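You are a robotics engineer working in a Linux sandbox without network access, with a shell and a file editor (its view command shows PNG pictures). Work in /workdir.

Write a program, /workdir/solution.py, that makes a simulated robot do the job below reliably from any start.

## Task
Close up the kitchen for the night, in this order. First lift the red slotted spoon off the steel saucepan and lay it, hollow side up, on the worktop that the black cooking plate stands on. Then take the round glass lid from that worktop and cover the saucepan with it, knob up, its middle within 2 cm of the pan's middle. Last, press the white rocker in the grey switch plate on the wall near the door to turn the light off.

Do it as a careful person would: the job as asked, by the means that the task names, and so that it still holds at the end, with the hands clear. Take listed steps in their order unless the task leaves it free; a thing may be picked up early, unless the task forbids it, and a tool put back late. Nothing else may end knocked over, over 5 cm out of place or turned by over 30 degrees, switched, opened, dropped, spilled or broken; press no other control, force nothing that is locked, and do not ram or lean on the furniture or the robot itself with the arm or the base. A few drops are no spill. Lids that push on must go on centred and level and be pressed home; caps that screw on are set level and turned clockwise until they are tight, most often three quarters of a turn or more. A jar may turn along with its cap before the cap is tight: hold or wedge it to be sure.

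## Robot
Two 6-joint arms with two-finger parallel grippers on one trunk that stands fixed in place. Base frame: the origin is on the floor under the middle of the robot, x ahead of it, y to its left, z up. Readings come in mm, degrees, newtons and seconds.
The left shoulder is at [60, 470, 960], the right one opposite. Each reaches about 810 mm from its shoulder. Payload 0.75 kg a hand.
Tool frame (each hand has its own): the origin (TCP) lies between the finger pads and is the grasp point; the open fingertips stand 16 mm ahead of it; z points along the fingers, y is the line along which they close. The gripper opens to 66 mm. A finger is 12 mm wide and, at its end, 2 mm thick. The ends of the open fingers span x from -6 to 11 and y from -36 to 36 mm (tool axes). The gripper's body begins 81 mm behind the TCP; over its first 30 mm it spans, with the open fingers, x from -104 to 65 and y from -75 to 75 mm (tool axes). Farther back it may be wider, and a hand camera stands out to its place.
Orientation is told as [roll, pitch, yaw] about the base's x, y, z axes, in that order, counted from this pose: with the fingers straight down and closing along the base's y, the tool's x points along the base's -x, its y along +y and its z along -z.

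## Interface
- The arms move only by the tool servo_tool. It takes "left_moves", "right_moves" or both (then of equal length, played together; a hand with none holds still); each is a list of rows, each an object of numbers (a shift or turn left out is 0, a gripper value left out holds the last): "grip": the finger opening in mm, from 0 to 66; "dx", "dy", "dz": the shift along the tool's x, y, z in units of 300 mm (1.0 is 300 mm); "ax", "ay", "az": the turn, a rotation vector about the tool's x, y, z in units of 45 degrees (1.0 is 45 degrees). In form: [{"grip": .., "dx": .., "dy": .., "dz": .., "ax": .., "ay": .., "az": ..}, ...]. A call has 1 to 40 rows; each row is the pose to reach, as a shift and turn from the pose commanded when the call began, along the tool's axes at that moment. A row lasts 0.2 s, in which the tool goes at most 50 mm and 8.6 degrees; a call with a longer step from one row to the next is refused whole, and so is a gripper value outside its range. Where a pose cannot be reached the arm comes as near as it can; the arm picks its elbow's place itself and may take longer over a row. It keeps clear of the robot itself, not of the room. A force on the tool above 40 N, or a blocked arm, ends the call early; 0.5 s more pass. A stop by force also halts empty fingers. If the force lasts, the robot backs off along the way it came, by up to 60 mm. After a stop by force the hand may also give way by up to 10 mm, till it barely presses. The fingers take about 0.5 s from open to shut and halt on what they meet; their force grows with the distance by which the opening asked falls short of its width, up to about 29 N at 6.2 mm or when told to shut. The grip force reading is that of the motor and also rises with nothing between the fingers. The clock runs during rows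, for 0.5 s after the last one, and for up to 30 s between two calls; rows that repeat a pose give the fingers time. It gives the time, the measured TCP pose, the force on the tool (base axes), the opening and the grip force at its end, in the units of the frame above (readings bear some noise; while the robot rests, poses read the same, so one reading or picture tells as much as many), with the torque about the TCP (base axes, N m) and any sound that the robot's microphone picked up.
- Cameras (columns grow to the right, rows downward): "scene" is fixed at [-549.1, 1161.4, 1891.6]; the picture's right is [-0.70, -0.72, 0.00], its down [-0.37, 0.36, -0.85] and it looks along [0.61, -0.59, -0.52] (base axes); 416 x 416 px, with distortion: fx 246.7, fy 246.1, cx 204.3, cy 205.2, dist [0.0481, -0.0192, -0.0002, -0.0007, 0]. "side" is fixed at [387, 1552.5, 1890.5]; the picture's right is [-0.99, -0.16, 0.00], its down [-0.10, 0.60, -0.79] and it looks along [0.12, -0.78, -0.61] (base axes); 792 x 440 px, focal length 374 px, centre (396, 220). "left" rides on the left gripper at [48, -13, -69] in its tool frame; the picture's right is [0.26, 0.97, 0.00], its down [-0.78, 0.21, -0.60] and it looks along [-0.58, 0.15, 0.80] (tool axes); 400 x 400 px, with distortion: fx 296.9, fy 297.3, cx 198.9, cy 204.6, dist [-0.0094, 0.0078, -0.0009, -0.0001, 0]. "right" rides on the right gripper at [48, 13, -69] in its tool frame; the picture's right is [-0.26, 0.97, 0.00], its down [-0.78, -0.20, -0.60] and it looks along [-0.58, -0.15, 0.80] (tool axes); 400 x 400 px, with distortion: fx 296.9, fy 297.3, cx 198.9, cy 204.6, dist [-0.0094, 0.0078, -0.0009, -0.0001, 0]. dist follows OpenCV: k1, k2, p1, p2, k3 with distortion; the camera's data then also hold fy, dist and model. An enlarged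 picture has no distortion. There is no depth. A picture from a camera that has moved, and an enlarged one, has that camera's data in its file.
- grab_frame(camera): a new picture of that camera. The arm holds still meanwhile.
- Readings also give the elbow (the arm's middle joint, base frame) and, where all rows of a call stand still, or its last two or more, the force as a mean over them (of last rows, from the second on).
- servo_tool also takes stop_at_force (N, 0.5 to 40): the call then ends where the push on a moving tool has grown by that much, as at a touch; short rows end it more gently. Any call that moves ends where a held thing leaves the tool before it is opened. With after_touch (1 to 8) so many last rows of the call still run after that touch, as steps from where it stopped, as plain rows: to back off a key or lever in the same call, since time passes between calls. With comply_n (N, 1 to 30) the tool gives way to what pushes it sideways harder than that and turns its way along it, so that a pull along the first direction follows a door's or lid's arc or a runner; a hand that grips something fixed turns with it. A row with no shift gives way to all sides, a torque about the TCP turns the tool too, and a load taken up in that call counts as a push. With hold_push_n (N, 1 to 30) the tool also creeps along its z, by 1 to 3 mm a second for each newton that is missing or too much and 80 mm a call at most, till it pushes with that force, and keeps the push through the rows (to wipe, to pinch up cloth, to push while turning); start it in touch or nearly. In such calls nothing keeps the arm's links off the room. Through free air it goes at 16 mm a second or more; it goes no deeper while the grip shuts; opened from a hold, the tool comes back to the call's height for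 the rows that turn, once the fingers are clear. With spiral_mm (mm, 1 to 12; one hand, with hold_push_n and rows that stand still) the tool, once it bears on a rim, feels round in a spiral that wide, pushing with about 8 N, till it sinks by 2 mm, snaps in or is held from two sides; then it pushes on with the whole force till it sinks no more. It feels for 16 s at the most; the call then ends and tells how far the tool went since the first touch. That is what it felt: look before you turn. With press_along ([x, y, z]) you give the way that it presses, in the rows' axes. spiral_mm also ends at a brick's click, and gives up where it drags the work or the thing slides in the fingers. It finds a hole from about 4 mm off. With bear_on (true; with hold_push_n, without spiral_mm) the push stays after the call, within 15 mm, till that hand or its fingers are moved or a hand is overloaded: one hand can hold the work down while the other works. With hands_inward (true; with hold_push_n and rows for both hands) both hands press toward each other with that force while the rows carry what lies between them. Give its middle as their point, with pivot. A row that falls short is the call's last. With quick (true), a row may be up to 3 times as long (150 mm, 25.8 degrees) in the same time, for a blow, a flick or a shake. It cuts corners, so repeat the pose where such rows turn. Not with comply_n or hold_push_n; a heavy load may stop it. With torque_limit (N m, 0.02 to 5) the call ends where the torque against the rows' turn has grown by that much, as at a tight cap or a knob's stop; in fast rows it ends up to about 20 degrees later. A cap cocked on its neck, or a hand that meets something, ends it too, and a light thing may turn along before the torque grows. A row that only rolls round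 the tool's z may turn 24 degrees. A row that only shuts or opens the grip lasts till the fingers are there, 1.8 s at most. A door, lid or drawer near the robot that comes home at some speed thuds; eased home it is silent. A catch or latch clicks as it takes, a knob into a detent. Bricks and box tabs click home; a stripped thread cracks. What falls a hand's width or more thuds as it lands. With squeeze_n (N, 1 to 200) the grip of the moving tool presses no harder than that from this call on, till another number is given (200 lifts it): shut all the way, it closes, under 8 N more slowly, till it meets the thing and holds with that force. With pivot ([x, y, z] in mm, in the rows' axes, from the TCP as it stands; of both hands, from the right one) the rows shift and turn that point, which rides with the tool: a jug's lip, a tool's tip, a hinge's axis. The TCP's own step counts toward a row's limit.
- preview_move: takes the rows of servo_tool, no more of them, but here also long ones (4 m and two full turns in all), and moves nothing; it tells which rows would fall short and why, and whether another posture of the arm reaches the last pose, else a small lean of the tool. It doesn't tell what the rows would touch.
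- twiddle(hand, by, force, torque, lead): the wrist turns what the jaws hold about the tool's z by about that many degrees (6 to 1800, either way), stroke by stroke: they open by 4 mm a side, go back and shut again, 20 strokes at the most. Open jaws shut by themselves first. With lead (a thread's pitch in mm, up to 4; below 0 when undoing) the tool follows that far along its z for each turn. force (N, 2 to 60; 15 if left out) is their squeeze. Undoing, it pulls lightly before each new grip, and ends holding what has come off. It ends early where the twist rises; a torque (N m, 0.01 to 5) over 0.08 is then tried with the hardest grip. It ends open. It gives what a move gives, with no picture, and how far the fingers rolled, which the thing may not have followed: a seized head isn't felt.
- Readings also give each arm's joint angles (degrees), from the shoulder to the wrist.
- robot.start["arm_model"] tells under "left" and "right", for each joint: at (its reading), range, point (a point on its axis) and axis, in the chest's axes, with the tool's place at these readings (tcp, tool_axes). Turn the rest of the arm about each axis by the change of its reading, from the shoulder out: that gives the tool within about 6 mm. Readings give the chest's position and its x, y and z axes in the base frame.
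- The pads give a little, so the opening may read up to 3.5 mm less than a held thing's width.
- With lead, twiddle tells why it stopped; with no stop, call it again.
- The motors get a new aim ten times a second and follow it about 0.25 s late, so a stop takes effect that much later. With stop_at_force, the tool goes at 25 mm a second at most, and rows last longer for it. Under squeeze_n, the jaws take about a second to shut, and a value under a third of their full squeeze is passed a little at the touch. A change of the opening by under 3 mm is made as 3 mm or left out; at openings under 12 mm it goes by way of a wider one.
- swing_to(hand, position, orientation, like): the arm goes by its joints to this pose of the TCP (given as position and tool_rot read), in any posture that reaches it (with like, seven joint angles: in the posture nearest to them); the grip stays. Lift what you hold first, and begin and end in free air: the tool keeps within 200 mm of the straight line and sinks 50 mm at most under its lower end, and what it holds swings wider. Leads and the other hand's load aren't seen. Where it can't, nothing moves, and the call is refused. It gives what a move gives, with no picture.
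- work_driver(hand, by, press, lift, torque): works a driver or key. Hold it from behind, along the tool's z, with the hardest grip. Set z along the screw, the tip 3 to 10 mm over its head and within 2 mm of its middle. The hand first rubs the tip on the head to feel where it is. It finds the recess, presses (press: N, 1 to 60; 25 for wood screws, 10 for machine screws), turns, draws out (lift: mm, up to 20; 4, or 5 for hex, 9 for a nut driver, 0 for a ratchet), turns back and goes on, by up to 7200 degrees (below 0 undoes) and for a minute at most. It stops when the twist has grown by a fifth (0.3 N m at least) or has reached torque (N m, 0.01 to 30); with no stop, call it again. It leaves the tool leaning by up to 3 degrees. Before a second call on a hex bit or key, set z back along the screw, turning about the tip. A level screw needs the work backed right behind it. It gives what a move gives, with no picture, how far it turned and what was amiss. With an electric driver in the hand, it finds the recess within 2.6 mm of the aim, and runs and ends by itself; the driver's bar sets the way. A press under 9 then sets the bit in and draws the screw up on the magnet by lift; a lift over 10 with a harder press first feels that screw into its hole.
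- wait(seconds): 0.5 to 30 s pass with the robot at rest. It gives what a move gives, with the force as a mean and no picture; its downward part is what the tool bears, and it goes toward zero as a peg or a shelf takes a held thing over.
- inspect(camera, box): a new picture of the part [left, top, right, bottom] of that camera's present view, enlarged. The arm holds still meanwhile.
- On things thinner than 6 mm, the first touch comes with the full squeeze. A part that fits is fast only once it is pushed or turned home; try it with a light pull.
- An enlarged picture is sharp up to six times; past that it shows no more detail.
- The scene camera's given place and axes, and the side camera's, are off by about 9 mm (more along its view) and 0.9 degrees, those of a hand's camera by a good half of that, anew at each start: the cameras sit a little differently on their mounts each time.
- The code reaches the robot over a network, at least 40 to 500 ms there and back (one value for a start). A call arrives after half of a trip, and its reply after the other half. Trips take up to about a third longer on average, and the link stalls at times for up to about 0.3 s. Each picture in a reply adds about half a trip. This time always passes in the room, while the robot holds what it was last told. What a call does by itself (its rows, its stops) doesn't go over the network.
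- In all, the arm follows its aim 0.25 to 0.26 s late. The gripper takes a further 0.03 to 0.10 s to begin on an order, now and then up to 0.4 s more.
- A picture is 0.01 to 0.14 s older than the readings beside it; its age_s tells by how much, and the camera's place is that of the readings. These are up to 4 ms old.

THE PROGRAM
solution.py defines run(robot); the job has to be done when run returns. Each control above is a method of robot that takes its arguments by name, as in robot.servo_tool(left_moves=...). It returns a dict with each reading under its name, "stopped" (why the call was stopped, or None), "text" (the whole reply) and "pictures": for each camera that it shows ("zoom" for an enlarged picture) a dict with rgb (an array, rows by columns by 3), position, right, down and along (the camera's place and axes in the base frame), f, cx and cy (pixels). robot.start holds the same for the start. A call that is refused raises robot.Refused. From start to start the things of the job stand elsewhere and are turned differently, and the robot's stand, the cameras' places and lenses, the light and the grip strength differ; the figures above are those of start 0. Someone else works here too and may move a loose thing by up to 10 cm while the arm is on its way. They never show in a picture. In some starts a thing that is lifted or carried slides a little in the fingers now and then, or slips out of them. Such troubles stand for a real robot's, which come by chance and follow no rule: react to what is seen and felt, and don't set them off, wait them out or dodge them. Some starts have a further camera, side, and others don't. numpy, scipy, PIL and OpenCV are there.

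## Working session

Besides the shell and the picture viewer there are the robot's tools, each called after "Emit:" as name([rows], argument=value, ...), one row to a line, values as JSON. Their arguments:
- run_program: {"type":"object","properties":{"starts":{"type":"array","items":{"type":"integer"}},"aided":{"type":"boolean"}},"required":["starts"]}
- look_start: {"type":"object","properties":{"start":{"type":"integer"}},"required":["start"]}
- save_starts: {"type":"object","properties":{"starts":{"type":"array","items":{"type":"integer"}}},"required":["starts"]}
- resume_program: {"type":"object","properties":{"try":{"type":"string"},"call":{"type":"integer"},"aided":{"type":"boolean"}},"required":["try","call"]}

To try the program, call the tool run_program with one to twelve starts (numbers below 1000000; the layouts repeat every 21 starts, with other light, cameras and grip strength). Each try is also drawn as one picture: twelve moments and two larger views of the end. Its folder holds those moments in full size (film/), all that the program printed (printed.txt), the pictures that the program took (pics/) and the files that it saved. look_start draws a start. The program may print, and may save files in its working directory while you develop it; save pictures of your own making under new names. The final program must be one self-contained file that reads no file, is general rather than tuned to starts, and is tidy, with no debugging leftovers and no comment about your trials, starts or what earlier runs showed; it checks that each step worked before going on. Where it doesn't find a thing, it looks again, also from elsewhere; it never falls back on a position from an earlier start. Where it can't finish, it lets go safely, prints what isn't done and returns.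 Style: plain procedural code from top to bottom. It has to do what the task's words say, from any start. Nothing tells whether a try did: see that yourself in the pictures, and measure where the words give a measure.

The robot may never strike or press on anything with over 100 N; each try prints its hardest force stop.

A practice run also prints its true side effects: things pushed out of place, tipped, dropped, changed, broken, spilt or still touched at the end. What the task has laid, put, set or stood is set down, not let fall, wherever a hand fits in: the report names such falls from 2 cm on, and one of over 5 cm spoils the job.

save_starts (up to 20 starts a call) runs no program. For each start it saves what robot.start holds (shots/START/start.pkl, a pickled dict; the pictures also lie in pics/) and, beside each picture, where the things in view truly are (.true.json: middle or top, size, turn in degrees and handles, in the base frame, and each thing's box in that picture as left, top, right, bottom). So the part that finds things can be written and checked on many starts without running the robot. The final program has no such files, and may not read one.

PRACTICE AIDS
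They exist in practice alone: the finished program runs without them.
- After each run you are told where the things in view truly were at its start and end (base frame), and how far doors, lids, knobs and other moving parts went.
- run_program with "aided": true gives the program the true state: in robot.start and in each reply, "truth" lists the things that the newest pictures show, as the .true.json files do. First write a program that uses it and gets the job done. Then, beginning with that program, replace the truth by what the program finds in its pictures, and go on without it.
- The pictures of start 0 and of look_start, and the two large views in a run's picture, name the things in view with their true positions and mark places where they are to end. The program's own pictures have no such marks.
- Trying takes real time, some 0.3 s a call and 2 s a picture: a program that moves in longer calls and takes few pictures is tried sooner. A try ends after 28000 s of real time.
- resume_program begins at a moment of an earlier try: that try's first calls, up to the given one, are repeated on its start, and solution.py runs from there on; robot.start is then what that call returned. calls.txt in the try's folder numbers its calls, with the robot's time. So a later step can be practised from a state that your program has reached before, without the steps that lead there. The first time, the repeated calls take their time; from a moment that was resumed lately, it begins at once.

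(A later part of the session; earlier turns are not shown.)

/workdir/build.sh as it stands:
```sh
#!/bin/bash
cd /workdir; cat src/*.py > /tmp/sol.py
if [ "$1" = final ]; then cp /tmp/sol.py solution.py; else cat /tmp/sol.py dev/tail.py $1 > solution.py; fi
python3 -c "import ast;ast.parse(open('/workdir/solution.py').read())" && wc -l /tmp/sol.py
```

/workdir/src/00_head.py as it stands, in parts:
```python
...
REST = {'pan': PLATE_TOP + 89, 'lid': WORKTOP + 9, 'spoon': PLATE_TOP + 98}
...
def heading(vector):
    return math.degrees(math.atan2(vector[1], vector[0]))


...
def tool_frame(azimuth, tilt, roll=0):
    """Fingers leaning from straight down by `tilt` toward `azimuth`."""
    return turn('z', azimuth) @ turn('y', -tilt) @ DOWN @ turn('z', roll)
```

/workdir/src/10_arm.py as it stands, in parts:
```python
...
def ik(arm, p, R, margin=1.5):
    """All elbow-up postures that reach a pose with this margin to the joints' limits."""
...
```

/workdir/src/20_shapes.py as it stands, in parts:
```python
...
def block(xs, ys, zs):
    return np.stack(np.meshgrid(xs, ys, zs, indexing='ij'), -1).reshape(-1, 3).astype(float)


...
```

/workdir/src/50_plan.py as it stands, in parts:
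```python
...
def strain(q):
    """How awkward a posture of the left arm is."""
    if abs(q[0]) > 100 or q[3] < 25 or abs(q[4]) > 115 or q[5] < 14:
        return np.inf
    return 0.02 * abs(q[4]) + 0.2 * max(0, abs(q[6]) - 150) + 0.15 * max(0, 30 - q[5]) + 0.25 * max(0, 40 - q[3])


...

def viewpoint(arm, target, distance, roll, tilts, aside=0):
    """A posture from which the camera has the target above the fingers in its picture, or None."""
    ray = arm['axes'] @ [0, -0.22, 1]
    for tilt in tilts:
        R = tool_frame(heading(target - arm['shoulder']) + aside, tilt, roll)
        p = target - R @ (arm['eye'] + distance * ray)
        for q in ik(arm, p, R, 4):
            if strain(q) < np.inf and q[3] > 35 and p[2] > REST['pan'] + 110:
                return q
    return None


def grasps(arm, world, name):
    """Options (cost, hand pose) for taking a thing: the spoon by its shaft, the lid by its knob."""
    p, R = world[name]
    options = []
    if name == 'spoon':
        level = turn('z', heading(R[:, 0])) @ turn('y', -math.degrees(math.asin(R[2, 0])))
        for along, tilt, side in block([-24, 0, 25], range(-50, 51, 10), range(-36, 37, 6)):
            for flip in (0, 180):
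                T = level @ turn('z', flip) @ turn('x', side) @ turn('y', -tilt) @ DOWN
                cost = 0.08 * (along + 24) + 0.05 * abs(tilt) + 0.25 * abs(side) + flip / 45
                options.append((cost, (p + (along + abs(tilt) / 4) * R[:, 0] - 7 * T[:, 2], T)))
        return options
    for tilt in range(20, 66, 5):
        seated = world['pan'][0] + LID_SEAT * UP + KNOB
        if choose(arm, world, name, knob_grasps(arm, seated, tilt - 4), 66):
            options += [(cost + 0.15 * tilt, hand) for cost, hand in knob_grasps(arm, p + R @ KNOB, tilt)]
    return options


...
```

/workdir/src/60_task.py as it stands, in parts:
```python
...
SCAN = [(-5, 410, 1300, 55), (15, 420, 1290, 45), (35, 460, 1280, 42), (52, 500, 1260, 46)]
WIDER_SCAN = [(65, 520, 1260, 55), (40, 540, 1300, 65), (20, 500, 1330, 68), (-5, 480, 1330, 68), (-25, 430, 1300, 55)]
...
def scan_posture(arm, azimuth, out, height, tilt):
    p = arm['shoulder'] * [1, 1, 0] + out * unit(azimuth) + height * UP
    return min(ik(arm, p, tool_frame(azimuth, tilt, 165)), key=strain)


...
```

```bash
cd /workdir; cat src/60_task.py src/70_switch.py dev/tail.py
```

```text
# ---------------------------------------------------------------- the job

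# Hand poses from which the worktop is scanned: azimuth and distance from the shoulder, height, tilt.
SCAN = [(-5, 410, 1300, 55), (15, 420, 1290, 45), (35, 460, 1280, 42), (52, 500, 1260, 46)]
WIDER_SCAN = [(65, 520, 1260, 55), (40, 540, 1300, 65), (20, 500, 1330, 68), (-5, 480, 1330, 68), (-25, 430, 1300, 55)]
OPENING = {'spoon': 46, 'lid': 66}
HELD_WIDTH = {'spoon': (3, 13), 'lid': (33, 44)}


def scan_posture(arm, azimuth, out, height, tilt):
    p = arm['shoulder'] * [1, 1, 0] + out * unit(azimuth) + height * UP
    return min(ik(arm, p, tool_frame(azimuth, tilt, 165)), key=strain)


def look_from(arm, q):
    if follow(arm, blend(arm, joints(arm), q, 35)):
        raise RuntimeError('the arm was stopped on its way to a look')
    return look(arm)


def survey(arm):
    """Finds the pan, the spoon, the lid and the bare worktop, and calibrates the arm on them."""
    follow(arm, blend(arm, joints(arm), raised(arm, joints(arm), 1260)))
    views, finds = [], {name: [] for name in REST}
    for poses in (SCAN, WIDER_SCAN):
        fresh = [look_from(arm, scan_posture(arm, *each)) for each in poses]
        views += fresh
        fit_mount(arm, views)
        for name in REST:
            fits = [find_anywhere(view, name, REST[name] + np.arange(-30, 31, 15)) for view in fresh]
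            finds[name] += [fit for fit in fits if fit]
        if all(finds.values()):
            break
    else:
        raise RuntimeError('not found: ' + ', '.join(name for name in REST if not finds[name]))
    world = {name: max(fits, key=lambda fit: fit['score'] * fit['count'])['pose'] for name, fits in finds.items()}
    from_above = list(views)
    for name, distance, roll, tilts, aside in (('lid', 380, 90, range(15, 70, 5), 25), ('lid', 400, 0, range(10, 60, 5), -10),
                                               ('pan', 310, 0, range(15, 60, 5), 15), ('pan', 300, 90, range(35, 80, 5), -25),
                                               ('pan', 350, 165, range(35, 90, 5), 0)):
        q = viewpoint(arm, world[name][0], distance, roll, tilts, aside)
        if q is not None:
            views.append(look_from(arm, q))
    for span, spread in ((45, (30, 30, 20, 5, 5)), (6, (4, 4, 4, 1, 1))):
        things = []
        for name in REST:
            p, R = world[name]
            fits = [(view, find_near(view, name, world[name], span, spread)) for view in views]
            things.append(dict(prior=(np.r_[p[:2], REST[name]], turn('z', heading(R[:, 0]))),
                               spread=[50, 50, 3, 8, 2, 10] if name == 'spoon' else [50, 50, 0.7, 0.3, 0.3, 0.01],
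                               sightings=[sighting(view, fit) for view, fit in fits if trusted(fit, 0.45, 45)]))
        calibrate(arm, things)
        world = {name: thing['pose'] for name, thing in zip(REST, things)}
    world['pan'] = with_handle(views, world)
    map_worktop(from_above + views[-1:], world)
    return world


def seek(arm, world, name):
    """Looks for a thing from above, first where it last was, then over the whole worktop."""
    first = [viewpoint(arm, world[name][0], distance, 165, range(30, 90, 5)) for distance in (300, 360, 420, 480)]
    postures = [q for q in first if q is not None][:1] + [scan_posture(arm, *each) for each in SCAN + WIDER_SCAN]
    heights = [REST[name]] if name == 'pan' else np.r_[world[name][0][2], np.arange(WORKTOP + 8, REST['pan'] + 20, 22)]
    for q in postures:
        travel(arm, world, q)
        view = look(arm)
        fit = find_anywhere(view, name, heights)
        if fit:
            world[name] = fit['pose']
            if name == 'pan':
                world[name] = with_handle([view], world)
            return
    raise RuntimeError('the %s is nowhere to be seen' % name)


def holds(arm):
    low, high = HELD_WIDTH[arm['load'][0]]
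    return low < arm['width'] < high


def let_go(arm, world, width):
    """Opens the fingers and backs the hand out along them."""
    if arm['load']:
        name, held = arm['load']
        p, R = pose_of(arm)
        world[name], arm['load'] = (p + R @ held[0], R @ held[1]), None
    grip(arm, width)
    p, R = pose_of(arm)
    way = way_out(arm, joints(arm), -R[:, 2], 55) or line(arm, joints(arm), p + 30 * UP + 50 * inward(arm, p))
    follow(arm, way or blend(arm, joints(arm), raised(arm, joints(arm), p[2] + 60)))
    grip(arm, 66)


def check_load(arm):
    """Tells whether the load is still held, and notes how it now sits in the fingers."""
    if not holds(arm):
        return False
    name, held = arm['load']
    arm['load'] = name, find_held(look(arm), name, held) or held
    return True


def pick_up(arm, world, name):
    """Takes a thing and lifts it clear, with a last look from just before it."""
    for _ in range(8):
        plan = choose(arm, world, name, grasps(arm, world, name), OPENING[name])
        if not plan:
            raise RuntimeError('the %s lies where the hand cannot take it' % name)
        travel(arm, world, plan['back'][-1], 3)
        fit = find_near(look(arm), name, world[name], 12)
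        if not trusted(fit):
            seek(arm, world, name)
            continue
        hand = within(world[name], plan['pose'])
        p = fit['pose'][0] + fit['pose'][1] @ hand[0]
        world[name] = fit['pose']
        plan = choose(arm, world, name, [(0, (p, plan['pose'][1]))], OPENING[name])
        if not plan or abs(plan['back'][-1] - joints(arm)).max() > 30:
            continue
        grip(arm, OPENING[name])
        if not go(arm, plan['back'][::-1] + [plan['q']]):
            arm['load'] = name, within(pose_of(arm), world[name])
            grip(arm, 0)
            if holds(arm) and not follow(arm, plan['up']) and check_load(arm):
                return
        give_up_load(arm, world, plan)
        seek(arm, world, name)
    raise RuntimeError('the %s could not be picked up' % name)


def give_up_load(arm, world, plan):
    """Frees the hand after a failure; what it still holds goes back to where it was taken from."""
    if arm['load'] and holds(arm):
        if norm(pose_of(arm)[0] - plan['pose'][0]) > 70:
            travel(arm, world, plan['up'][-1])
        follow(arm, blend(arm, joints(arm), plan['q'], 6), learn=False)
    let_go(arm, world, max(46, arm['width'] + 15) if arm['width'] < 50 else 66)


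def spoon_lies_well(world):
    p, R = world['spoon']
    balls = p + BALLS['spoon'][:, :3] @ R.T
    return p[2] < WORKTOP + 20 and abs(R[2, 0]) < 0.08 and slant(R) < 35 and on_map(world['bare'], balls).min() > 4


def lay_spoon(arm, world):
    for _ in range(5):
        pick_up(arm, world, 'spoon')
        plan = None
        for _ in range(3):
            last, plan = plan, choose(arm, world, 'spoon', spoon_places(arm, world), 26)
            if not plan:
                raise RuntimeError('there is no room for the spoon on the worktop')
            if last and norm(plan['pose'][0] - last['pose'][0]) < 40 and abs(plan['q'] - last['q']).max() < 15:
                break
            travel(arm, world, plan['up'][-1], 4)
            if not check_load(arm):
                break
        laid = holds(arm)
        if laid:
            go(arm, blend(arm, joints(arm), plan['up'][2], 10))
            follow(arm, plan['up'][1::-1] + [plan['q']], learn=False)
            laid = holds(arm)
        let_go(arm, world, 26)
        seek(arm, world, 'spoon')
        if laid and spoon_lies_well(world):
            return
    raise RuntimeError('the spoon does not lie well on the worktop')


def sight_pan(arm, world):
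    """Carries the lid to just before the pan and finds the pan through the glass."""
    plan = choose(arm, world, 'lid', lid_places(arm, world, 1.5), 66)
    if not plan:
        raise RuntimeError('the lid cannot be brought over the pan')
    p, R = plan['pose']
    for back, above in ((115, 70), (190, 120), (260, 160)):
        q = raised(arm, nearest(arm, p + back * inward(arm, p), R, plan['q']), p[2] + above)
        travel(arm, world, q)
        if not check_load(arm):
            return False
        view = look(arm)
        for span in (12, 110):
            fit = find_near(view, 'pan', world['pan'], span)
            if trusted(fit):
                moved = norm(fit['pose'][0] - world['pan'][0])
                world['pan'] = fit['pose']
                return moved < 20 and back == 115
    return False


def lid_sits_well(world):
    p, R = world['lid']
    return slant(R) < 2.5 and abs(p[2] - world['pan'][0][2] - LID_SEAT) < 5 and norm((p - world['pan'][0])[:2]) < 15


def cover_pan(arm, world):
    for _ in range(5):
        pick_up(arm, world, 'lid')
        for _ in range(4):
            if sight_pan(arm, world) or not holds(arm):
                break
        for _ in range(2):
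            plan = holds(arm) and choose(arm, world, 'lid', lid_places(arm, world, 1.5), 66)
            if plan:
                go(arm, blend(arm, joints(arm), plan['up'][-1], 15))
                check_load(arm)
        plan = holds(arm) and choose(arm, world, 'lid', lid_places(arm, world, 1.5), 66)
        if plan:
            go(arm, plan['up'][:1:-1], 1.5)
            follow(arm, plan['up'][1::-1] + [plan['q']], learn=False)
        let_go(arm, world, 66)
        seek(arm, world, 'lid')
        if lid_sits_well(world):
            return
    raise RuntimeError('the lid does not sit on the pan')


# The right arm's way to a posture that faces the wall, leaning back before it turns.
TO_WALL = np.array([[0, -45, 0, 100, 0, 70, 0], [0, -71, 0, 97, 0, 99, 0], [-90, -71, 0, 97, 0, 99, 0]], float)
ON_WALL = turn('z', 180) @ turn('x', 90)


def find_rocker(view, walls):
    view, camera = without_fingers(view), camera_of(view)
    seeds = ~view['hidden'] & (view['grey'] > np.median(view['grey']) - 0.4)
    places = under_pixels(view, camera, seeds, ON_WALL[:, 2], walls)
    fit = best_fit(view, camera, SHAPES['rocker'], places, [ON_WALL], [20, 20, 20, 8, 5, 5])
    return fit['pose'] if trusted(fit, 0.45, 22) and fit['shares'][0] > 0.65 else None


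def switch_way(arm, spot):
    """Postures with the fingertips on a spot of the wall, and 35 and 80 mm before it."""
    best, most = None, 0
    body = np.array(BODY)
    for azimuth, tilt, _ in block(range(-130, -49, 5), range(50, 91, 5), [0]):
        R = tool_frame(azimuth, tilt)
        out = (ON_WALL[:, 2] - R[:, 2]) / 2
        for q in ik(arm, spot - 16 * R[:, 2], R, 5):
            way = [q] + [nearest(arm, spot - 16 * R[:, 2] + back * out, R, q, 60) for back in (35, 80)]
            if any(each is None or abs(each[0] + 90) > 100 or each[5] < 20 or abs(each[4]) > 130 for each in way):
                continue
            p, _, elbow, wrist = fk(arm, q)
            off_axis = [(fk(arm, each)[3] - arm['shoulder']) @ unit(each[0]) for each in way]
            room = min(4 * (((p + body[:, :3] @ R.T)[:, 1] - body[:, 3]).min() - spot[1] + 20), elbow[1] - spot[1] - 45,
                       min(np.sign(off_axis[0]) * np.array(off_axis)), 6 * (126 - max(each[5] for each in way)), 70)
            worth = room + 20 - 0.3 * abs(azimuth + 90) - 0.1 * abs(tilt - 65)
            if room > 10 and worth > most:
                best, most = way, worth
    if best is None:
        raise RuntimeError('the switch is out of reach')
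    return best


def switch_off(arm):
    for q in TO_WALL:
        follow(arm, blend(arm, joints(arm), q, 35))
    rocker = None
    for turned, nod in ((0, 0), (-22, 0), (22, 0), (0, -18), (0, 15), (-45, 0), (45, 0)):
        view = look_from(arm, TO_WALL[-1] + [turned, 0, 0, 0, 0, nod, 0])
        if not turned and not nod:
            fit_mount(arm, [view])
        rocker = find_rocker(view, arm['shoulder'][1] - np.arange(80, 400, 14))
        if rocker:
            break
    else:
        raise RuntimeError('the light switch was not found')
    for half in (15, -15):
        way = switch_way(arm, rocker[0] + half * UP)
        R = fk(arm, way[0])[1]
        go(arm, blend(arm, joints(arm), way[2], 25))
        for stand in (80, 35):
            spot = rocker[0] + half * UP
            go(arm, line(arm, joints(arm), spot - 16 * R[:, 2] + stand * (ON_WALL[:, 2] - R[:, 2]) / 2, R))
            before = look(arm)
            rocker = find_rocker(before, rocker[0][1] + np.arange(-18, 19, 4)) or rocker
        there = joints(arm)
        spot = rocker[0] + half * UP - 16 * R[:, 2]
        grip(arm, 0)
        go(arm, line(arm, joints(arm), spot + 14 * ON_WALL[:, 2], R))
        follow(arm, line(arm, joints(arm), spot - 9 * ON_WALL[:, 2], R, 3), learn=False, stop_at_force=12)
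        go(arm, blend(arm, joints(arm), there, 10))
        grip(arm, 66)
        after = look(arm)
        print('light', before['rgb'].mean(), after['rgb'].mean(), turn_between(ON_WALL, rocker[1]), turn_between(ON_WALL, (find_rocker(after, rocker[0][1] + np.arange(-18, 19, 4)) or (0, ON_WALL))[1]))
        break
    go(arm, blend(arm, joints(arm), way[2], 25))


def run(robot):
    left, right = make_arm(robot, 'left'), make_arm(robot, 'right')
    try:
        world = survey(left)
        lay_spoon(left, world)
        cover_pan(left, world)
    except RuntimeError as trouble:
        print('Not done:', trouble)
    switch_off(right)


# ======== development harness
import pickle, time, traceback
np.set_printoptions(precision=1, suppress=True, linewidth=200)
LOG = []; TRUE = {}
def _truth(r):
    for t in r.get('truth') or []: TRUE[t['name']] = t
def _true(name):
    k = {'pan': 'saucepan', 'lid': 'saucepan lid', 'spoon': 'slotted spoon', 'rocker': 'light switch rocker'}[name]
    if k not in TRUE: return None
    t = TRUE[k]; c = np.array(t['centre'], float)
    return c + {'pan': -83 * unit(t.get('yaw', 0)) + [0, 0, 40], 'lid': [0, 0, -20], 'spoon': [0, 0, -5], 'rocker': 0}[name]
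def _say(*a): LOG.append(dict(tag='say', text=' '.join(map(str, a))))
class Spy:
    def __init__(s, robot): s.r = robot; s.start = robot.start; s.Refused = robot.Refused; _truth(s.start); LOG.append(dict(s.start, tag='start')); s.n = 0
    def __getattr__(s, name):
        def call(**kw):
            r = getattr(s.r, name)(**kw); _truth(r); s.n += 1; d = dict(r, tag=name, kw=kw, n=s.n)
            if name == 'servo_tool': d.pop('pictures', None)
            LOG.append(d)
            extra = [l for l in r['text'].split('\n') if 'sound' in l.lower() or 'heard' in l.lower()]
            if r.get('stopped') or extra: _say('  !! call', s.n, r.get('stopped'), extra)
            return r
        return call
def _wrap(name, after):
    f = globals()[name]
    def g(*a, **k):
        t = time.process_time(); r = f(*a, **k); after(r, time.process_time() - t, *a, **k); return r
    globals()[name] = g
def _fit(r): return 'none' if r is None else 'sc%.2f n%d %s p%s sl%.1f' % (r['score'], r['count'], (r['shares'] * 10).astype(int), r['pose'][0], slant(r['pose'][1]))
def _state(arm): return {k: v for k, v in arm.items() if k != 'robot'}
_last = {}
def _look(r, t, arm): LOG[-1]['arm'] = pickle.loads(pickle.dumps(_state(arm))); r['n'] = LOG[-1]['n']
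_wrap('look', _look)
_wrap('best_fit', lambda r, t, *a, **k: _last.update(fit=r))
_wrap('find_anywhere', lambda r, t, v, name, h: _say('any', v['n'], name, _fit(_last['fit']), 'OK' if r else '-', 'true', _true(name), '%.1fs' % t))
_wrap('find_near', lambda r, t, v, name, pose, span, *a: (a and not trusted(r)) or _say('near' if not a else 'cal', v['n'], name, span, _fit(r), 'd', r['pose'][0] - pose[0], 'true', _true(name)))
_wrap('find_held', lambda r, t, v, name, held: _say('held', v['n'], name, _fit(_last['fit']), 'w', v['width'], 'change', _last['fit']['pose'][0] - held[0], turn_between(held[1], _last['fit']['pose'][1]), 'slant now %.1f' % slant(pose_of(v['arm'])[1] @ _last['fit']['pose'][1]), 'true tilt', TRUE.get({'lid': 'saucepan lid', 'spoon': 'slotted spoon'}[name], {}).get('tilt')))
_wrap('find_rocker', lambda r, t, v, *a: _say('rocker', v['n'], _fit(_last['fit']), bool(r), 'true', _true('rocker')))
_wrap('calibrate', lambda r, t, arm, things: _say('calibrated', arm['off'], arm['mount'], 'seat', arm['seat'][:3], [len(x['sightings']) for x in things], '%.1fs' % t))
_wrap('choose', lambda r, t, arm, w, name, o, width: (len(o) > 7 or len(o) == 1) and _say('choose', name, len(o), r and r['q'].round(), r and r['pose'][0], '%.1fs' % t))
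def _world(r, t, arm):
    LOG.append(dict(tag='world', world=pickle.loads(pickle.dumps(r)), arm=pickle.loads(pickle.dumps(_state(arm)))))
    _say('world', {k: (r[k][0], round(heading(r[k][1][:, 0]))) for k in REST}, 'true', [_true(k) for k in REST], TRUE.get('saucepan', {}).get('yaw'))
_wrap('survey', _world)
_wrap('grip', lambda r, t, arm, w: _say('grip', w, '->', arm['width'], 'tcp', pose_of(arm)[0]))
_wrap('spoon_lies_well', lambda r, t, w: _say('SPOON OK' if r else 'SPOON BAD', w['spoon'][0], TRUE.get('slotted spoon')))
_wrap('lid_sits_well', lambda r, t, w: _say('LID OK' if r else 'LID BAD', w['lid'][0] - w['pan'][0], 'slant %.1f' % slant(w['lid'][1]), 'true', None if _true('lid') is None else _true('lid') - _true('pan'), TRUE.get('saucepan lid', {}).get('tilt')))
_run = run
def run(robot):
    try: _run(Spy(robot))
    except Exception: _say(traceback.format_exc()); print(traceback.format_exc()[-400:])
    pickle.dump(LOG, open('log.pkl', 'wb'))
    open('trace.txt', 'w').write('\n'.join(l['text'] for l in LOG if l['tag'] == 'say') + '\n')
```

```bash
cd /workdir; python3 - <<'E'
import re
s=open('src/50_plan.py').read()
old=s[s.index("def viewpoint("):s.index("def grasps(")]
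new='''def viewpoint(arm, target, distance, roll, tilts, aside=0):
    """A posture from which the camera has the target above the fingers in its picture, or None."""
    ray = arm['axes'] @ [0, -0.22, 1]
    for away, tilt, _ in block(distance + np.arange(0, 181, 45), tilts, [0]):
        R = tool_frame(heading(target - arm['shoulder']) + aside, tilt, roll)
        p = target - R @ (arm['eye'] + away * ray)
        for q in ik(arm, p, R, 4):
            if strain(q) < np.inf and q[3] > 35 and p[2] > REST['pan'] + 110:
                return q
    return None


'''
open('src/50_plan.py','w').write(s.replace(old,new))
s=open('src/60_task.py').read()
s=s.replace('''    first = [viewpoint(arm, world[name][0], distance, 165, range(30, 90, 5)) for distance in (300, 360, 420, 480)]
    postures = [q for q in first if q is not None][:1] + [scan_posture(arm, *each) for each in SCAN + WIDER_SCAN]
''','''    first = viewpoint(arm, world[name][0], 300, 165, range(30, 90, 5))
    postures = [first] * (first is not None) + [scan_posture(arm, *each) for each in SCAN + WIDER_SCAN]
''')
open('src/60_task.py','w').write(s)
E
cat > /tmp/noswitch.py <<'E'
def switch_off(arm): pass
E
./build.sh /tmp/noswitch.py; cat dev/common.py dev/vcommon.py dev/mont.py
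```

```text
1126 /tmp/sol.py
import sys; sys.path.insert(0,'/workdir/dev')
from kin import *
from mont import mont
import pickle, cv2, glob, json
np.set_printoptions(precision=2,suppress=True,linewidth=200)
def load(run): return pickle.load(open(f'/workdir/runs/{run}/log.pkl','rb'))
def truth(r): return {t['name']:t for t in r['truth']}
def pan_mid(T):
    a=np.radians(T['saucepan']['yaw']); p=np.array(T['saucepan']['centre'])-83*np.array([np.cos(a),np.sin(a),0]); p[2]=1064; return p
def cam_of(pic):
    M=np.array([pic['right'],pic['down'],pic['along']]).T; U,_,V=np.linalg.svd(M)
    return np.array(pic['position'],float),U@V
def proj(pic,c,R,P):
    d=(np.asarray(P,float)-c)@R; x=d[...,0]/d[...,2]; y=d[...,1]/d[...,2]
    k=pic.get('dist')
    if k is not None:
        r=np.minimum(x*x+y*y,2); g=1+k[0]*r+k[1]*r*r+k[4]*r**3
        x,y=x*g+2*k[2]*x*y+k[3]*(r+2*x*x), y*g+k[2]*(r+2*y*y)+2*k[3]*x*y
    return np.stack([pic['cx']+pic['f']*x,pic['cy']+pic.get('fy',pic['f'])*y],-1)
def circ(c,r,n=72):
    a=np.arange(n)*2*np.pi/n; return np.asarray(c)+r*np.stack([np.cos(a),np.sin(a),0*a],1)
def dots(im,uv,col,s=1):
    for u,v in uv:
        if abs(u)<5000 and abs(v)<5000: cv2.circle(im,(int(((u+.5)*s-.5)*16),int(((v+.5)*s-.5)*16)),12,col,-1,cv2.LINE_AA,4)
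from common import *
for _f in ('shapes','see'): exec(open(f'/workdir/dev/{_f}.py').read())
def arm_of(start,side):
    a=make_arm(start,side); a.update(off=np.zeros(7),mount=np.zeros(6),q=np.array(start[side+'_joint angles']),width=start[side+'_gripper_width'])
    R=rot_of(start[side+'_tool_rot']); pic=start['pictures'][side]; a['eye']=R.T@(pic['position']-np.array(start[side+'_position'])); a['axes']=R.T@axes_of(pic); return a
def show(view,sets,s=2,gamma=.7):
    im=cv2.resize((255*(np.clip(view['rgb'],0,255)/255)**gamma).astype(np.uint8),None,fx=s,fy=s,interpolation=cv2.INTER_CUBIC)
    for uv,col in sets: dots(im,uv,col,s)
    return im
def lines_of(view,camera,shape,pose,col=(0,255,0)):
    return [(outline(view,within(pose,camera),C,4)[1],col) for C,_,_ in shape]
import sys
from PIL import Image, ImageDraw
def mont(files,out,cols=4,size=None,labels=None):
    ims=[Image.open(f).convert('RGB') if isinstance(f,str) else Image.fromarray(f) for f in files]
    if size: ims=[i.resize((size,int(size*i.height/i.width)),Image.LANCZOS) for i in ims]
    w=max(i.width for i in ims);h=max(i.height for i in ims)
    rows=(len(ims)+cols-1)//cols
    M=Image.new('RGB',(w*cols,h*rows))
    for k,i in enumerate(ims):
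        d=ImageDraw.Draw(i); d.text((3,3),labels[k] if labels else (files[k][-28:] if isinstance(files[k],str) else str(k)),fill=(255,255,0))
        M.paste(i,((k%cols)*w,(k//cols)*h))
    M.save(out)
if __name__=='__main__':
    mont(sys.argv[4:],sys.argv[1],int(sys.argv[2]),int(sys.argv[3]) or None)
```

Emit:
run_program(starts=[0,1], aided=true)

```text
start 0: the program ran to its end; ended at 203 s after 102 calls; force stops 0; side effects: none; picture: runs/012_start0/film.png
truly, at the start (base frame, mm): slotted spoon middle [642.0, 442.0, 1078.0], turned 40.0 degrees; right sink unit worktop top [638.0, 678.0, 910.0], turned -90.0 degrees; saucepan lid middle [544.0, 987.0, 939.0], turned 55.0 degrees; saucepan middle [577.0, 456.0, 1024.0], turned -180.0 degrees; light switch rocker middle [50.0, -635.0, 1243.0], turned to 7.0 degrees (shut -7.0, open 7.0); induction plate heat dial middle [447.0, 420.0, 947.0], turned to 210.0 degrees (shut 210.0, open 0.0); induction plate middle [623.0, 500.0, 942.0], turned -90.0 degrees
truly, at the end (base frame, mm): slotted spoon middle [519.0, 748.0, 922.0], turned 44.0 degrees; right sink unit worktop top [638.0, 678.0, 910.0], turned -90.0 degrees; saucepan lid middle [660.0, 458.0, 1090.0], turned 10.0 degrees; saucepan middle [577.0, 457.0, 1024.0], turned -180.0 degrees; light switch rocker middle [50.0, -635.0, 1243.0], turned to 7.0 degrees (shut -7.0, open 7.0); induction plate middle [623.0, 500.0, 942.0], turned -90.0 degrees; induction plate heat dial middle [447.0, 420.0, 947.0], turned to 210.0 degrees (shut 210.0, open 0.0)
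truly, parts that move: light switch rocker turns from -7 (shut) to 7 (open) degrees: 7 at the start, 7 to 7 on the way, 7 at the end; induction plate heat dial turns from 210 (shut) to 0 (open) degrees: 210 at the start, 210 to 210 on the way, 210 at the end; top sink unit drawer slides from 0 (shut) to 475 (open) mm: 0 at the start, 0 to 0 on the way, 0 at the end; second sink unit drawer slides from 0 (shut) to 475 (open) mm: 0 at the start, 0 to 0 on the way, 0 at the end

start 1: the program ran to its end; ended at 192 s after 83 calls; force stops 0; side effects: none; picture: runs/012_start1/film.png
truly, at the start (base frame, mm): slotted spoon middle [660.0, 509.0, 1078.0], turned 82.0 degrees; right sink unit worktop top [588.0, 678.0, 910.0], turned -90.0 degrees; saucepan lid middle [489.0, 989.0, 939.0], turned 8.0 degrees; saucepan middle [601.0, 476.0, 1024.0], turned -138.0 degrees; light switch rocker middle [0.0, -635.0, 1243.0], turned to 7.0 degrees (shut -7.0, open 7.0); induction plate heat dial middle [397.0, 420.0, 947.0], turned to 210.0 degrees (shut 210.0, open 0.0); induction plate middle [573.0, 500.0, 942.0], turned -90.0 degrees
truly, at the end (base frame, mm): slotted spoon middle [485.0, 778.0, 922.0], turned 153.0 degrees; right sink unit worktop top [588.0, 678.0, 910.0], turned -90.0 degrees; saucepan lid middle [666.0, 535.0, 1094.0], turned -36.0 degrees; saucepan middle [601.0, 476.0, 1024.0], turned -138.0 degrees; light switch rocker middle [0.0, -635.0, 1243.0], turned to 7.0 degrees (shut -7.0, open 7.0); induction plate middle [573.0, 500.0, 942.0], turned -90.0 degrees; induction plate heat dial middle [397.0, 420.0, 947.0], turned to 210.0 degrees (shut 210.0, open 0.0); induction plate plug middle [879.0, 700.0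, 1080.0], turned -90.0 degrees; induction plate cord middle [826.0, 669.0, 945.0]
truly, parts that move: light switch rocker turns from -7 (shut) to 7 (open) degrees: 7 at the start, 7 to 7 on the way, 7 at the end; induction plate heat dial turns from 210 (shut) to 0 (open) degrees: 210 at the start, 210 to 210 on the way, 210 at the end; top sink unit drawer slides from 0 (shut) to 475 (open) mm: 0 at the start, 0 to 0 on the way, 0 at the end; second sink unit drawer slides from 0 (shut) to 475 (open) mm: 0 at the start, 0 to 0 on the way, 0 at the end
```

```bash
cd /workdir; cat runs/012_start0/trace.txt | cut -c1-220; cat runs/012_start0/printed.txt
```

```text
any 3 pan sc0.50 n70 [7 3] p[ 655.4  440.6 1066. ] sl2.6 OK true [ 660.  456. 1064.] 0.4s
any 5 pan sc0.63 n63 [9 2] p[ 657.2  442.3 1074.3] sl0.5 OK true [ 660.  456. 1064.] 0.4s
any 7 pan sc0.51 n29 [4 3] p[ 793.2  612.3 1066.3] sl5.5 - true [ 660.  456. 1064.] 0.4s
any 9 pan sc0.29 n44 [3 3] p[ 703.2  925.7 1044.7] sl3.5 - true [ 660.  456. 1064.] 0.4s
any 3 lid sc0.38 n47 [3 2 4] p[542.  339.9 876.9] sl1.4 - true [544. 987. 919.] 0.2s
any 5 lid sc0.42 n25 [3 5 1] p[854.4 277.7 889.7] sl5.5 - true [544. 987. 919.] 0.2s
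any 7 lid sc0.69 n77 [5 6 8] p[567.4 977.6 896.2] sl3.5 OK true [544. 987. 919.] 0.2s
any 9 lid sc0.80 n91 [3 8 5] p[582.8 987.2 887.9] sl0.8 OK true [544. 987. 919.] 0.2s
any 3 spoon sc0.88 n103 [8 7 8] p[ 636.9  426.  1081.3] sl2.3 OK true [ 642.  442. 1073.] 1.1s
any 5 spoon sc0.82 n60 [8 8 0] p[ 641.7  425.9 1085.3] sl2.4 OK true [ 642.  442. 1073.] 1.2s
any 7 spoon sc0.30 n11 [0 0 4] p[ 693.8  456.2 1039.9] sl3.1 - true [ 642.  442. 1073.] 0.1s
any 9 spoon none - true [ 642.  442. 1073.] 0.0s
cal 3 pan 45 sc0.64 n111 [8 7] p[ 655.9  440.5 1070.2] sl3.6 d [-1.3 -1.8 -4.2] true [ 660.  456. 1064.]
cal 5 pan 45 sc0.68 n79 [6 7] p[ 648.1  450.8 1093.9] sl1.2 d [-9.2  8.5 19.6] true [ 660.  456. 1064.]
cal 15 pan 45 sc0.68 n121 [7 7] p[ 657.2  441.  1061.1] sl4.2 d [ -0.   -1.3 -13.3] true [ 660.  456. 1064.]
cal 17 pan 45 sc0.68 n118 [5 7] p[ 656.7  455.6 1089.3] sl2.6 d [-0.6 13.2 15. ] true [ 660.  456. 1064.]
cal 20 pan 45 sc0.69 n100 [5 8] p[ 647.7  461.9 1090. ] sl1.9 d [-9.5 19.6 15.6] true [ 660.  456. 1064.]
cal 7 lid 45 sc0.70 n78 [6 6 8] p[567.4 977.5 896.3] sl3.6 d [-15.4  -9.8   8.4] true [544. 987. 919.]
cal 9 lid 45 sc0.80 n92 [3 8 5] p[582.8 987.2 887.8] sl0.8 d [ 0. -0. -0.] true [544. 987. 919.]
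cal 11 lid 45 sc0.73 n99 [6 7 5] p[562.2 973.8 914.1] sl4.9 d [-20.6 -13.5  26.3] true [544. 987. 919.]
cal 13 lid 45 sc0.70 n92 [4 7 5] p[567.1 975.5 919.4] sl4.6 d [-15.7 -11.7  31.5] true [544. 987. 919.]
cal 3 spoon 45 sc0.88 n103 [8 7 8] p[ 636.9  426.1 1081.4] sl2.4 d [-0.   0.   0.1] true [ 642.  442. 1073.]
cal 5 spoon 45 sc0.81 n58 [8 8 0] p[ 644.3  424.9 1082.8] sl3.3 d [ 7.3 -1.2  1.5] true [ 642.  442. 1073.]
cal 15 spoon 45 sc0.88 n85 [6 8 9] p[ 639.8  426.6 1070.4] sl4.6 d [  2.9   0.6 -10.8] true [ 642.  442. 1073.]
cal 17 spoon 45 sc0.95 n127 [8 8 7] p[ 639.2  436.3 1094.5] sl2.9 d [ 2.2 10.3 13.2] true [ 642.  442. 1073.]
cal 20 spoon 45 sc0.93 n112 [8 7 8] p[ 639.   442.5 1090.5] sl4.1 d [ 2.  16.5  9.2] true [ 642.  442. 1073.]
calibrated [ 1.6 -0.3  0.   0.9 -4.6  0.3  0.7] [ 3.6 -4.1 -3.1 -0.2 -0.2 -0.1] seat [ 0.9 -4.2 -5.5] [5, 4, 5] 0.3s
cal 3 pan 6 sc0.67 n115 [8 8] p[ 654.3  460.9 1065.2] sl0.0 d [ 0.7 -2.5  0.4] true [ 660.  456. 1064.]
cal 5 pan 6 sc0.69 n83 [9 5] p[ 651.7  462.8 1065.5] sl0.3 d [-1.8 -0.5  0.8] true [ 660.  456. 1064.]
cal 15 pan 6 sc0.68 n124 [8 7] p[ 654.2  461.7 1065.6] sl0.4 d [ 0.6 -1.6  0.8] true [ 660.  456. 1064.]
cal 17 pan 6 sc0.68 n128 [8 6] p[ 655.4  461.4 1064.8] sl0.1 d [ 1.9 -1.9  0.1] true [ 660.  456. 1064.]
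cal 20 pan 6 sc0.69 n115 [8 7] p[ 652.7  461.1 1061.9] sl0.2 d [-0.9 -2.2 -2.9] true [ 660.  456. 1064.]
cal 7 lid 6 sc0.50 n44 [1 5 3] p[549.9 995.4 914.1] sl0.5 d [-2.7 -4.7 -4.5] true [544. 987. 919.]
cal 9 lid 6 sc0.48 n66 [2 4 5] p[546.9 996.6 911.3] sl0.5 d [-5.7 -3.5 -7.3] true [544. 987. 919.]
cal 11 lid 6 sc0.42 n57 [2 3 5] p[547.7 997.6 913.9] sl0.4 d [-4.9 -2.5 -4.7] true [544. 987. 919.]
cal 3 spoon 6 sc0.88 n104 [8 7 9] p[ 636.3  445.6 1074.5] sl1.7 d [-0.3 -0.5  1. ] true [ 642.  442. 1073.]
cal 5 spoon 6 sc0.80 n63 [8 8 0] p[ 632.4  447.9 1075.9] sl2.5 d [-4.2  1.8  2.3] true [ 642.  442. 1073.]
cal 15 spoon 6 sc0.88 n85 [6 8 9] p[ 639.6  447.4 1071.7] sl1.0 d [ 3.   1.4 -1.9] true [ 642.  442. 1073.]
cal 17 spoon 6 sc0.95 n126 [8 8 7] p[ 638.   446.2 1073.7] sl0.7 d [1.4 0.1 0.1] true [ 642.  442. 1073.]
cal 20 spoon 6 sc0.93 n111 [8 7 8] p[ 634.2  446.3 1072.2] sl0.8 d [-2.4  0.3 -1.4] true [ 642.  442. 1073.]
calibrated [ 0.6  0.1  0.   0.3 -4.5  0.7  0.7] [ 4.3 -4.  -3.8 -0.1 -0.3 -0.1] seat [ 0.9 -4.2 -5.5] [5, 1, 5] 0.2s
world {'pan': (array([ 654.2,  470.5, 1064.4]), -179), 'lid': (array([ 541.2, 1005.6,  918.7]), 0), 'spoon': (array([ 637. ,  454.7, 1074. ]), 41)} true [array([ 660.,  456., 1064.]), array([544., 987., 919.]), array([ 6
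choose spoon 858 [ 11.  30.   0.  47. -23.  84.  50.] [ 621.9  441.7 1080.2] 0.0s
near 22 spoon 12 sc0.83 n117 [6 7 9] p[ 638.1  454.4 1073.9] sl1.3 d [ 1.1 -0.3 -0.1] true [ 642.  442. 1073.]
choose spoon 1 [ 11.  31.   0.  47. -23.  84.  50.] [ 622.9  441.6 1080.2] 0.0s
grip 46 -> 45.9 tcp [ 601.6  423.4 1128.5]
grip 0 -> 7.8 tcp [ 623.8  440.7 1078. ]
held 28 spoon sc0.34 n64 [2 0 8] p[-25.2  -1.    0.1] sl162.7 w 7.8 change [-10.6  -1.4 -15.1] [ 15.8 -20.    0.6] slant now 24.2 true tilt 1
choose spoon 377 [-38.  25.   0.  80.  15.  64.   0.] [491.7 743.3 932.6] 0.0s
held 32 spoon sc0.46 n65 [3 0 7] p[-15.8  -3.9 -12.2] sl156.8 w 8.1 change [  9.4  -2.9 -12.2] [  8.4 -15.9   3.2] slant now 17.6 true tilt 12
choose spoon 387 [-41.  39.   0.  58.  22.  90.   1.] [497.8 747.9 933.7] 0.0s
held 35 spoon sc0.58 n51 [3 0 8] p[-15.4  -5.1  -1.5] sl154.7 w 8.1 change [ 0.3 -1.2 10.6] [ 2.8  4.3 -3. ] slant now 4.9 true tilt 21
choose spoon 392 [-42.  36.   0.  65.  26.  82.  -2.] [496.1 752.  933.8] 0.0s
grip 26 -> 26.1 tcp [494.4 750.3 927.3]
grip 66 -> 66.0 tcp [480.4 770.4 984. ]
any 45 spoon sc0.96 n85 [7 9 8] p[506.6 756.1 919.6] sl6.0 OK true [519. 748. 917.] 0.9s
SPOON OK [506.6 756.1 919.6] {'name': 'slotted spoon', 'centre': [519.0, 748.0, 922.0], 'size': [324.0, 66.0, 23.0], 'yaw': 44.0, 'tilt': 0, 'foot_top_z': [910.0, 933.0], 'handles': [[444.0, 676.0, 918.0]]}
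choose lid 49 [-48.  49.   0.  45.   0.  36.   0.] [ 540.3 1004.6  963. ] 0.0s
near 50 lid 12 sc0.66 n150 [9 5 6] p[531.5 995.8 914.6] sl0.3 d [-9.7 -9.9 -4.1] true [544. 987. 919.]
choose lid 1 [-48.  45.   0.  53.   0.  32.  -0.] [530.7 994.7 958.9] 0.0s
grip 66 -> 66.0 tcp [512.3 974.  992.2]
grip 0 -> 39.0 tcp [529.6 995.2 958.5]
held 57 lid sc0.42 n92 [8 2 3] p[41.3 -0.7 20. ] sl124.5 w 39.0 change [ 9.   0.3 -9.1] [-4.4  3.4 -0. ] slant now 6.2 true tilt 0
choose lid 76 [-0. 15.  0. 75.  0. 34. -0.] [ 661.1  471.3 1117.3] 0.0s
held 59 lid sc0.30 n55 [4 2 1] p[54.6 -1.3  8.8] sl107.2 w 36.0 change [ 13.3  -0.5 -11.2] [-13.5  10.9   0.1] slant now 16.5 true tilt 15
near 60 pan 12 sc0.80 n109 [9 9] p[ 655.7  471.6 1063.6] sl0.4 d [ 1.5  1.1 -0.8] true [ 660.  456. 1064.]
choose lid 76 [-0. 16.  0. 75.  0. 34. -0.] [ 662.6  472.5 1116.4] 0.0s
held 64 lid sc0.33 n93 [4 4 3] p[38.5 -1.1 28.6] sl139.2 w 36.0 change [-2.7 -0.4  8.6] [10.9 -9.8  0. ] slant now 15.0 true tilt 15
choose lid 76 [-0. 25.  0. 52.  0. 61. -0.] [ 666.1  472.8 1118. ] 0.0s
held 66 lid sc0.25 n85 [5 3 3] p[31.5 -0.6 38.1] sl156.8 w 36.0 change [-7.1  0.5  9.5] [ 13.2 -11.7  -0. ] slant now 17.8 true tilt 14
choose lid 76 [-0. 25.  0. 52.  0. 61. -0.] [ 666.1  472.8 1118. ] 0.0s
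grip 66 -> 66.0 tcp [ 665.6  471.6 1125.7]
grip 66 -> 66.0 tcp [ 628.9  472.9 1170.8]
any 75 lid sc0.79 n120 [6 5 5] p[ 648.7  467.  1078.5] sl3.6 OK true [ 657.  448. 1074.] 0.4s
LID BAD [-7.  -4.6 14.9] slant 3.6 true [-3. -8. 10.] 6
choose lid 49 [ 0. 27.  0. 47. -0. 71.  0.] [ 649.6  465.4 1123.1] 0.0s
near 79 lid 12 sc0.58 n100 [5 3 4] p[ 651.7  464.4 1072.9] sl1.7 d [ 3.  -2.6 -5.6] true [ 657.  448. 1074.]
choose lid 1 [ 1. 27.  0. 48. -0. 70.  0.] [ 651.6  463.8 1117.5] 0.0s
grip 66 -> 66.0 tcp [ 617.5  466.  1165.8]
grip 0 -> 39.0 tcp [ 653.2  464.  1116.5]
held 86 lid sc0.35 n90 [7 3 4] p[20.1 -1.7 43.1] sl150.0 w 39.0 change [-5.6 -1.4  8.7] [ 0.9 -6.4  0.2] slant now 4.3 true tilt 6
choose lid 76 [-0. 33.  0. 35.  0. 82.  3.] [ 651.4  474.6 1118.4] 0.0s
held 88 lid sc0.43 n89 [6 4 3] p[22.4 -2.4 40. ] sl149.8 w 39.0 change [ 2.3 -0.7 -3.1] [ 1.  0. -0.] slant now 1.2 true tilt 11
near 89 pan 12 sc0.63 n108 [7 5] p[ 654.7  470.5 1064.4] sl0.6 d [-1.  -1.1  0.8] true [ 660.  457. 1064.]
choose lid 76 [-1. 34.  0. 34.  0. 82.  5.] [ 653.7  475.1 1117.6] 0.0s
held 91 lid sc0.42 n95 [6 4 4] p[23.2 -2.3 39. ] sl149.4 w 39.0 change [ 0.8  0.1 -1. ] [ 0.2  0.4 -0. ] slant now 0.4 true tilt 11
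choose lid 76 [-1. 33.  0. 35.  0. 81.  5.] [ 654.6  475.2 1117.1] 0.0s
held 93 lid sc0.40 n101 [7 5 4] p[23.5 -2.3 38.7] sl149.7 w 39.0 change [ 0.2  0.  -0.3] [-0.4 -0.2  0.1] slant now 0.3 true tilt 11
choose lid 76 [-1. 34.  0. 34.  0. 82.  5.] [ 655.1  474.9 1117. ] 0.0s
grip 66 -> 66.0 tcp [ 655.6  474.4 1115.2]
grip 66 -> 66.0 tcp [ 626.8  475.8 1157.3]
any 102 lid sc0.80 n163 [8 7 7] p[ 656.1  470.8 1067.2] sl0.1 OK true [ 660.  458. 1070.] 0.4s
LID OK [1.4 0.3 2.8] slant 0.1 true [0. 1. 6.] 0
```

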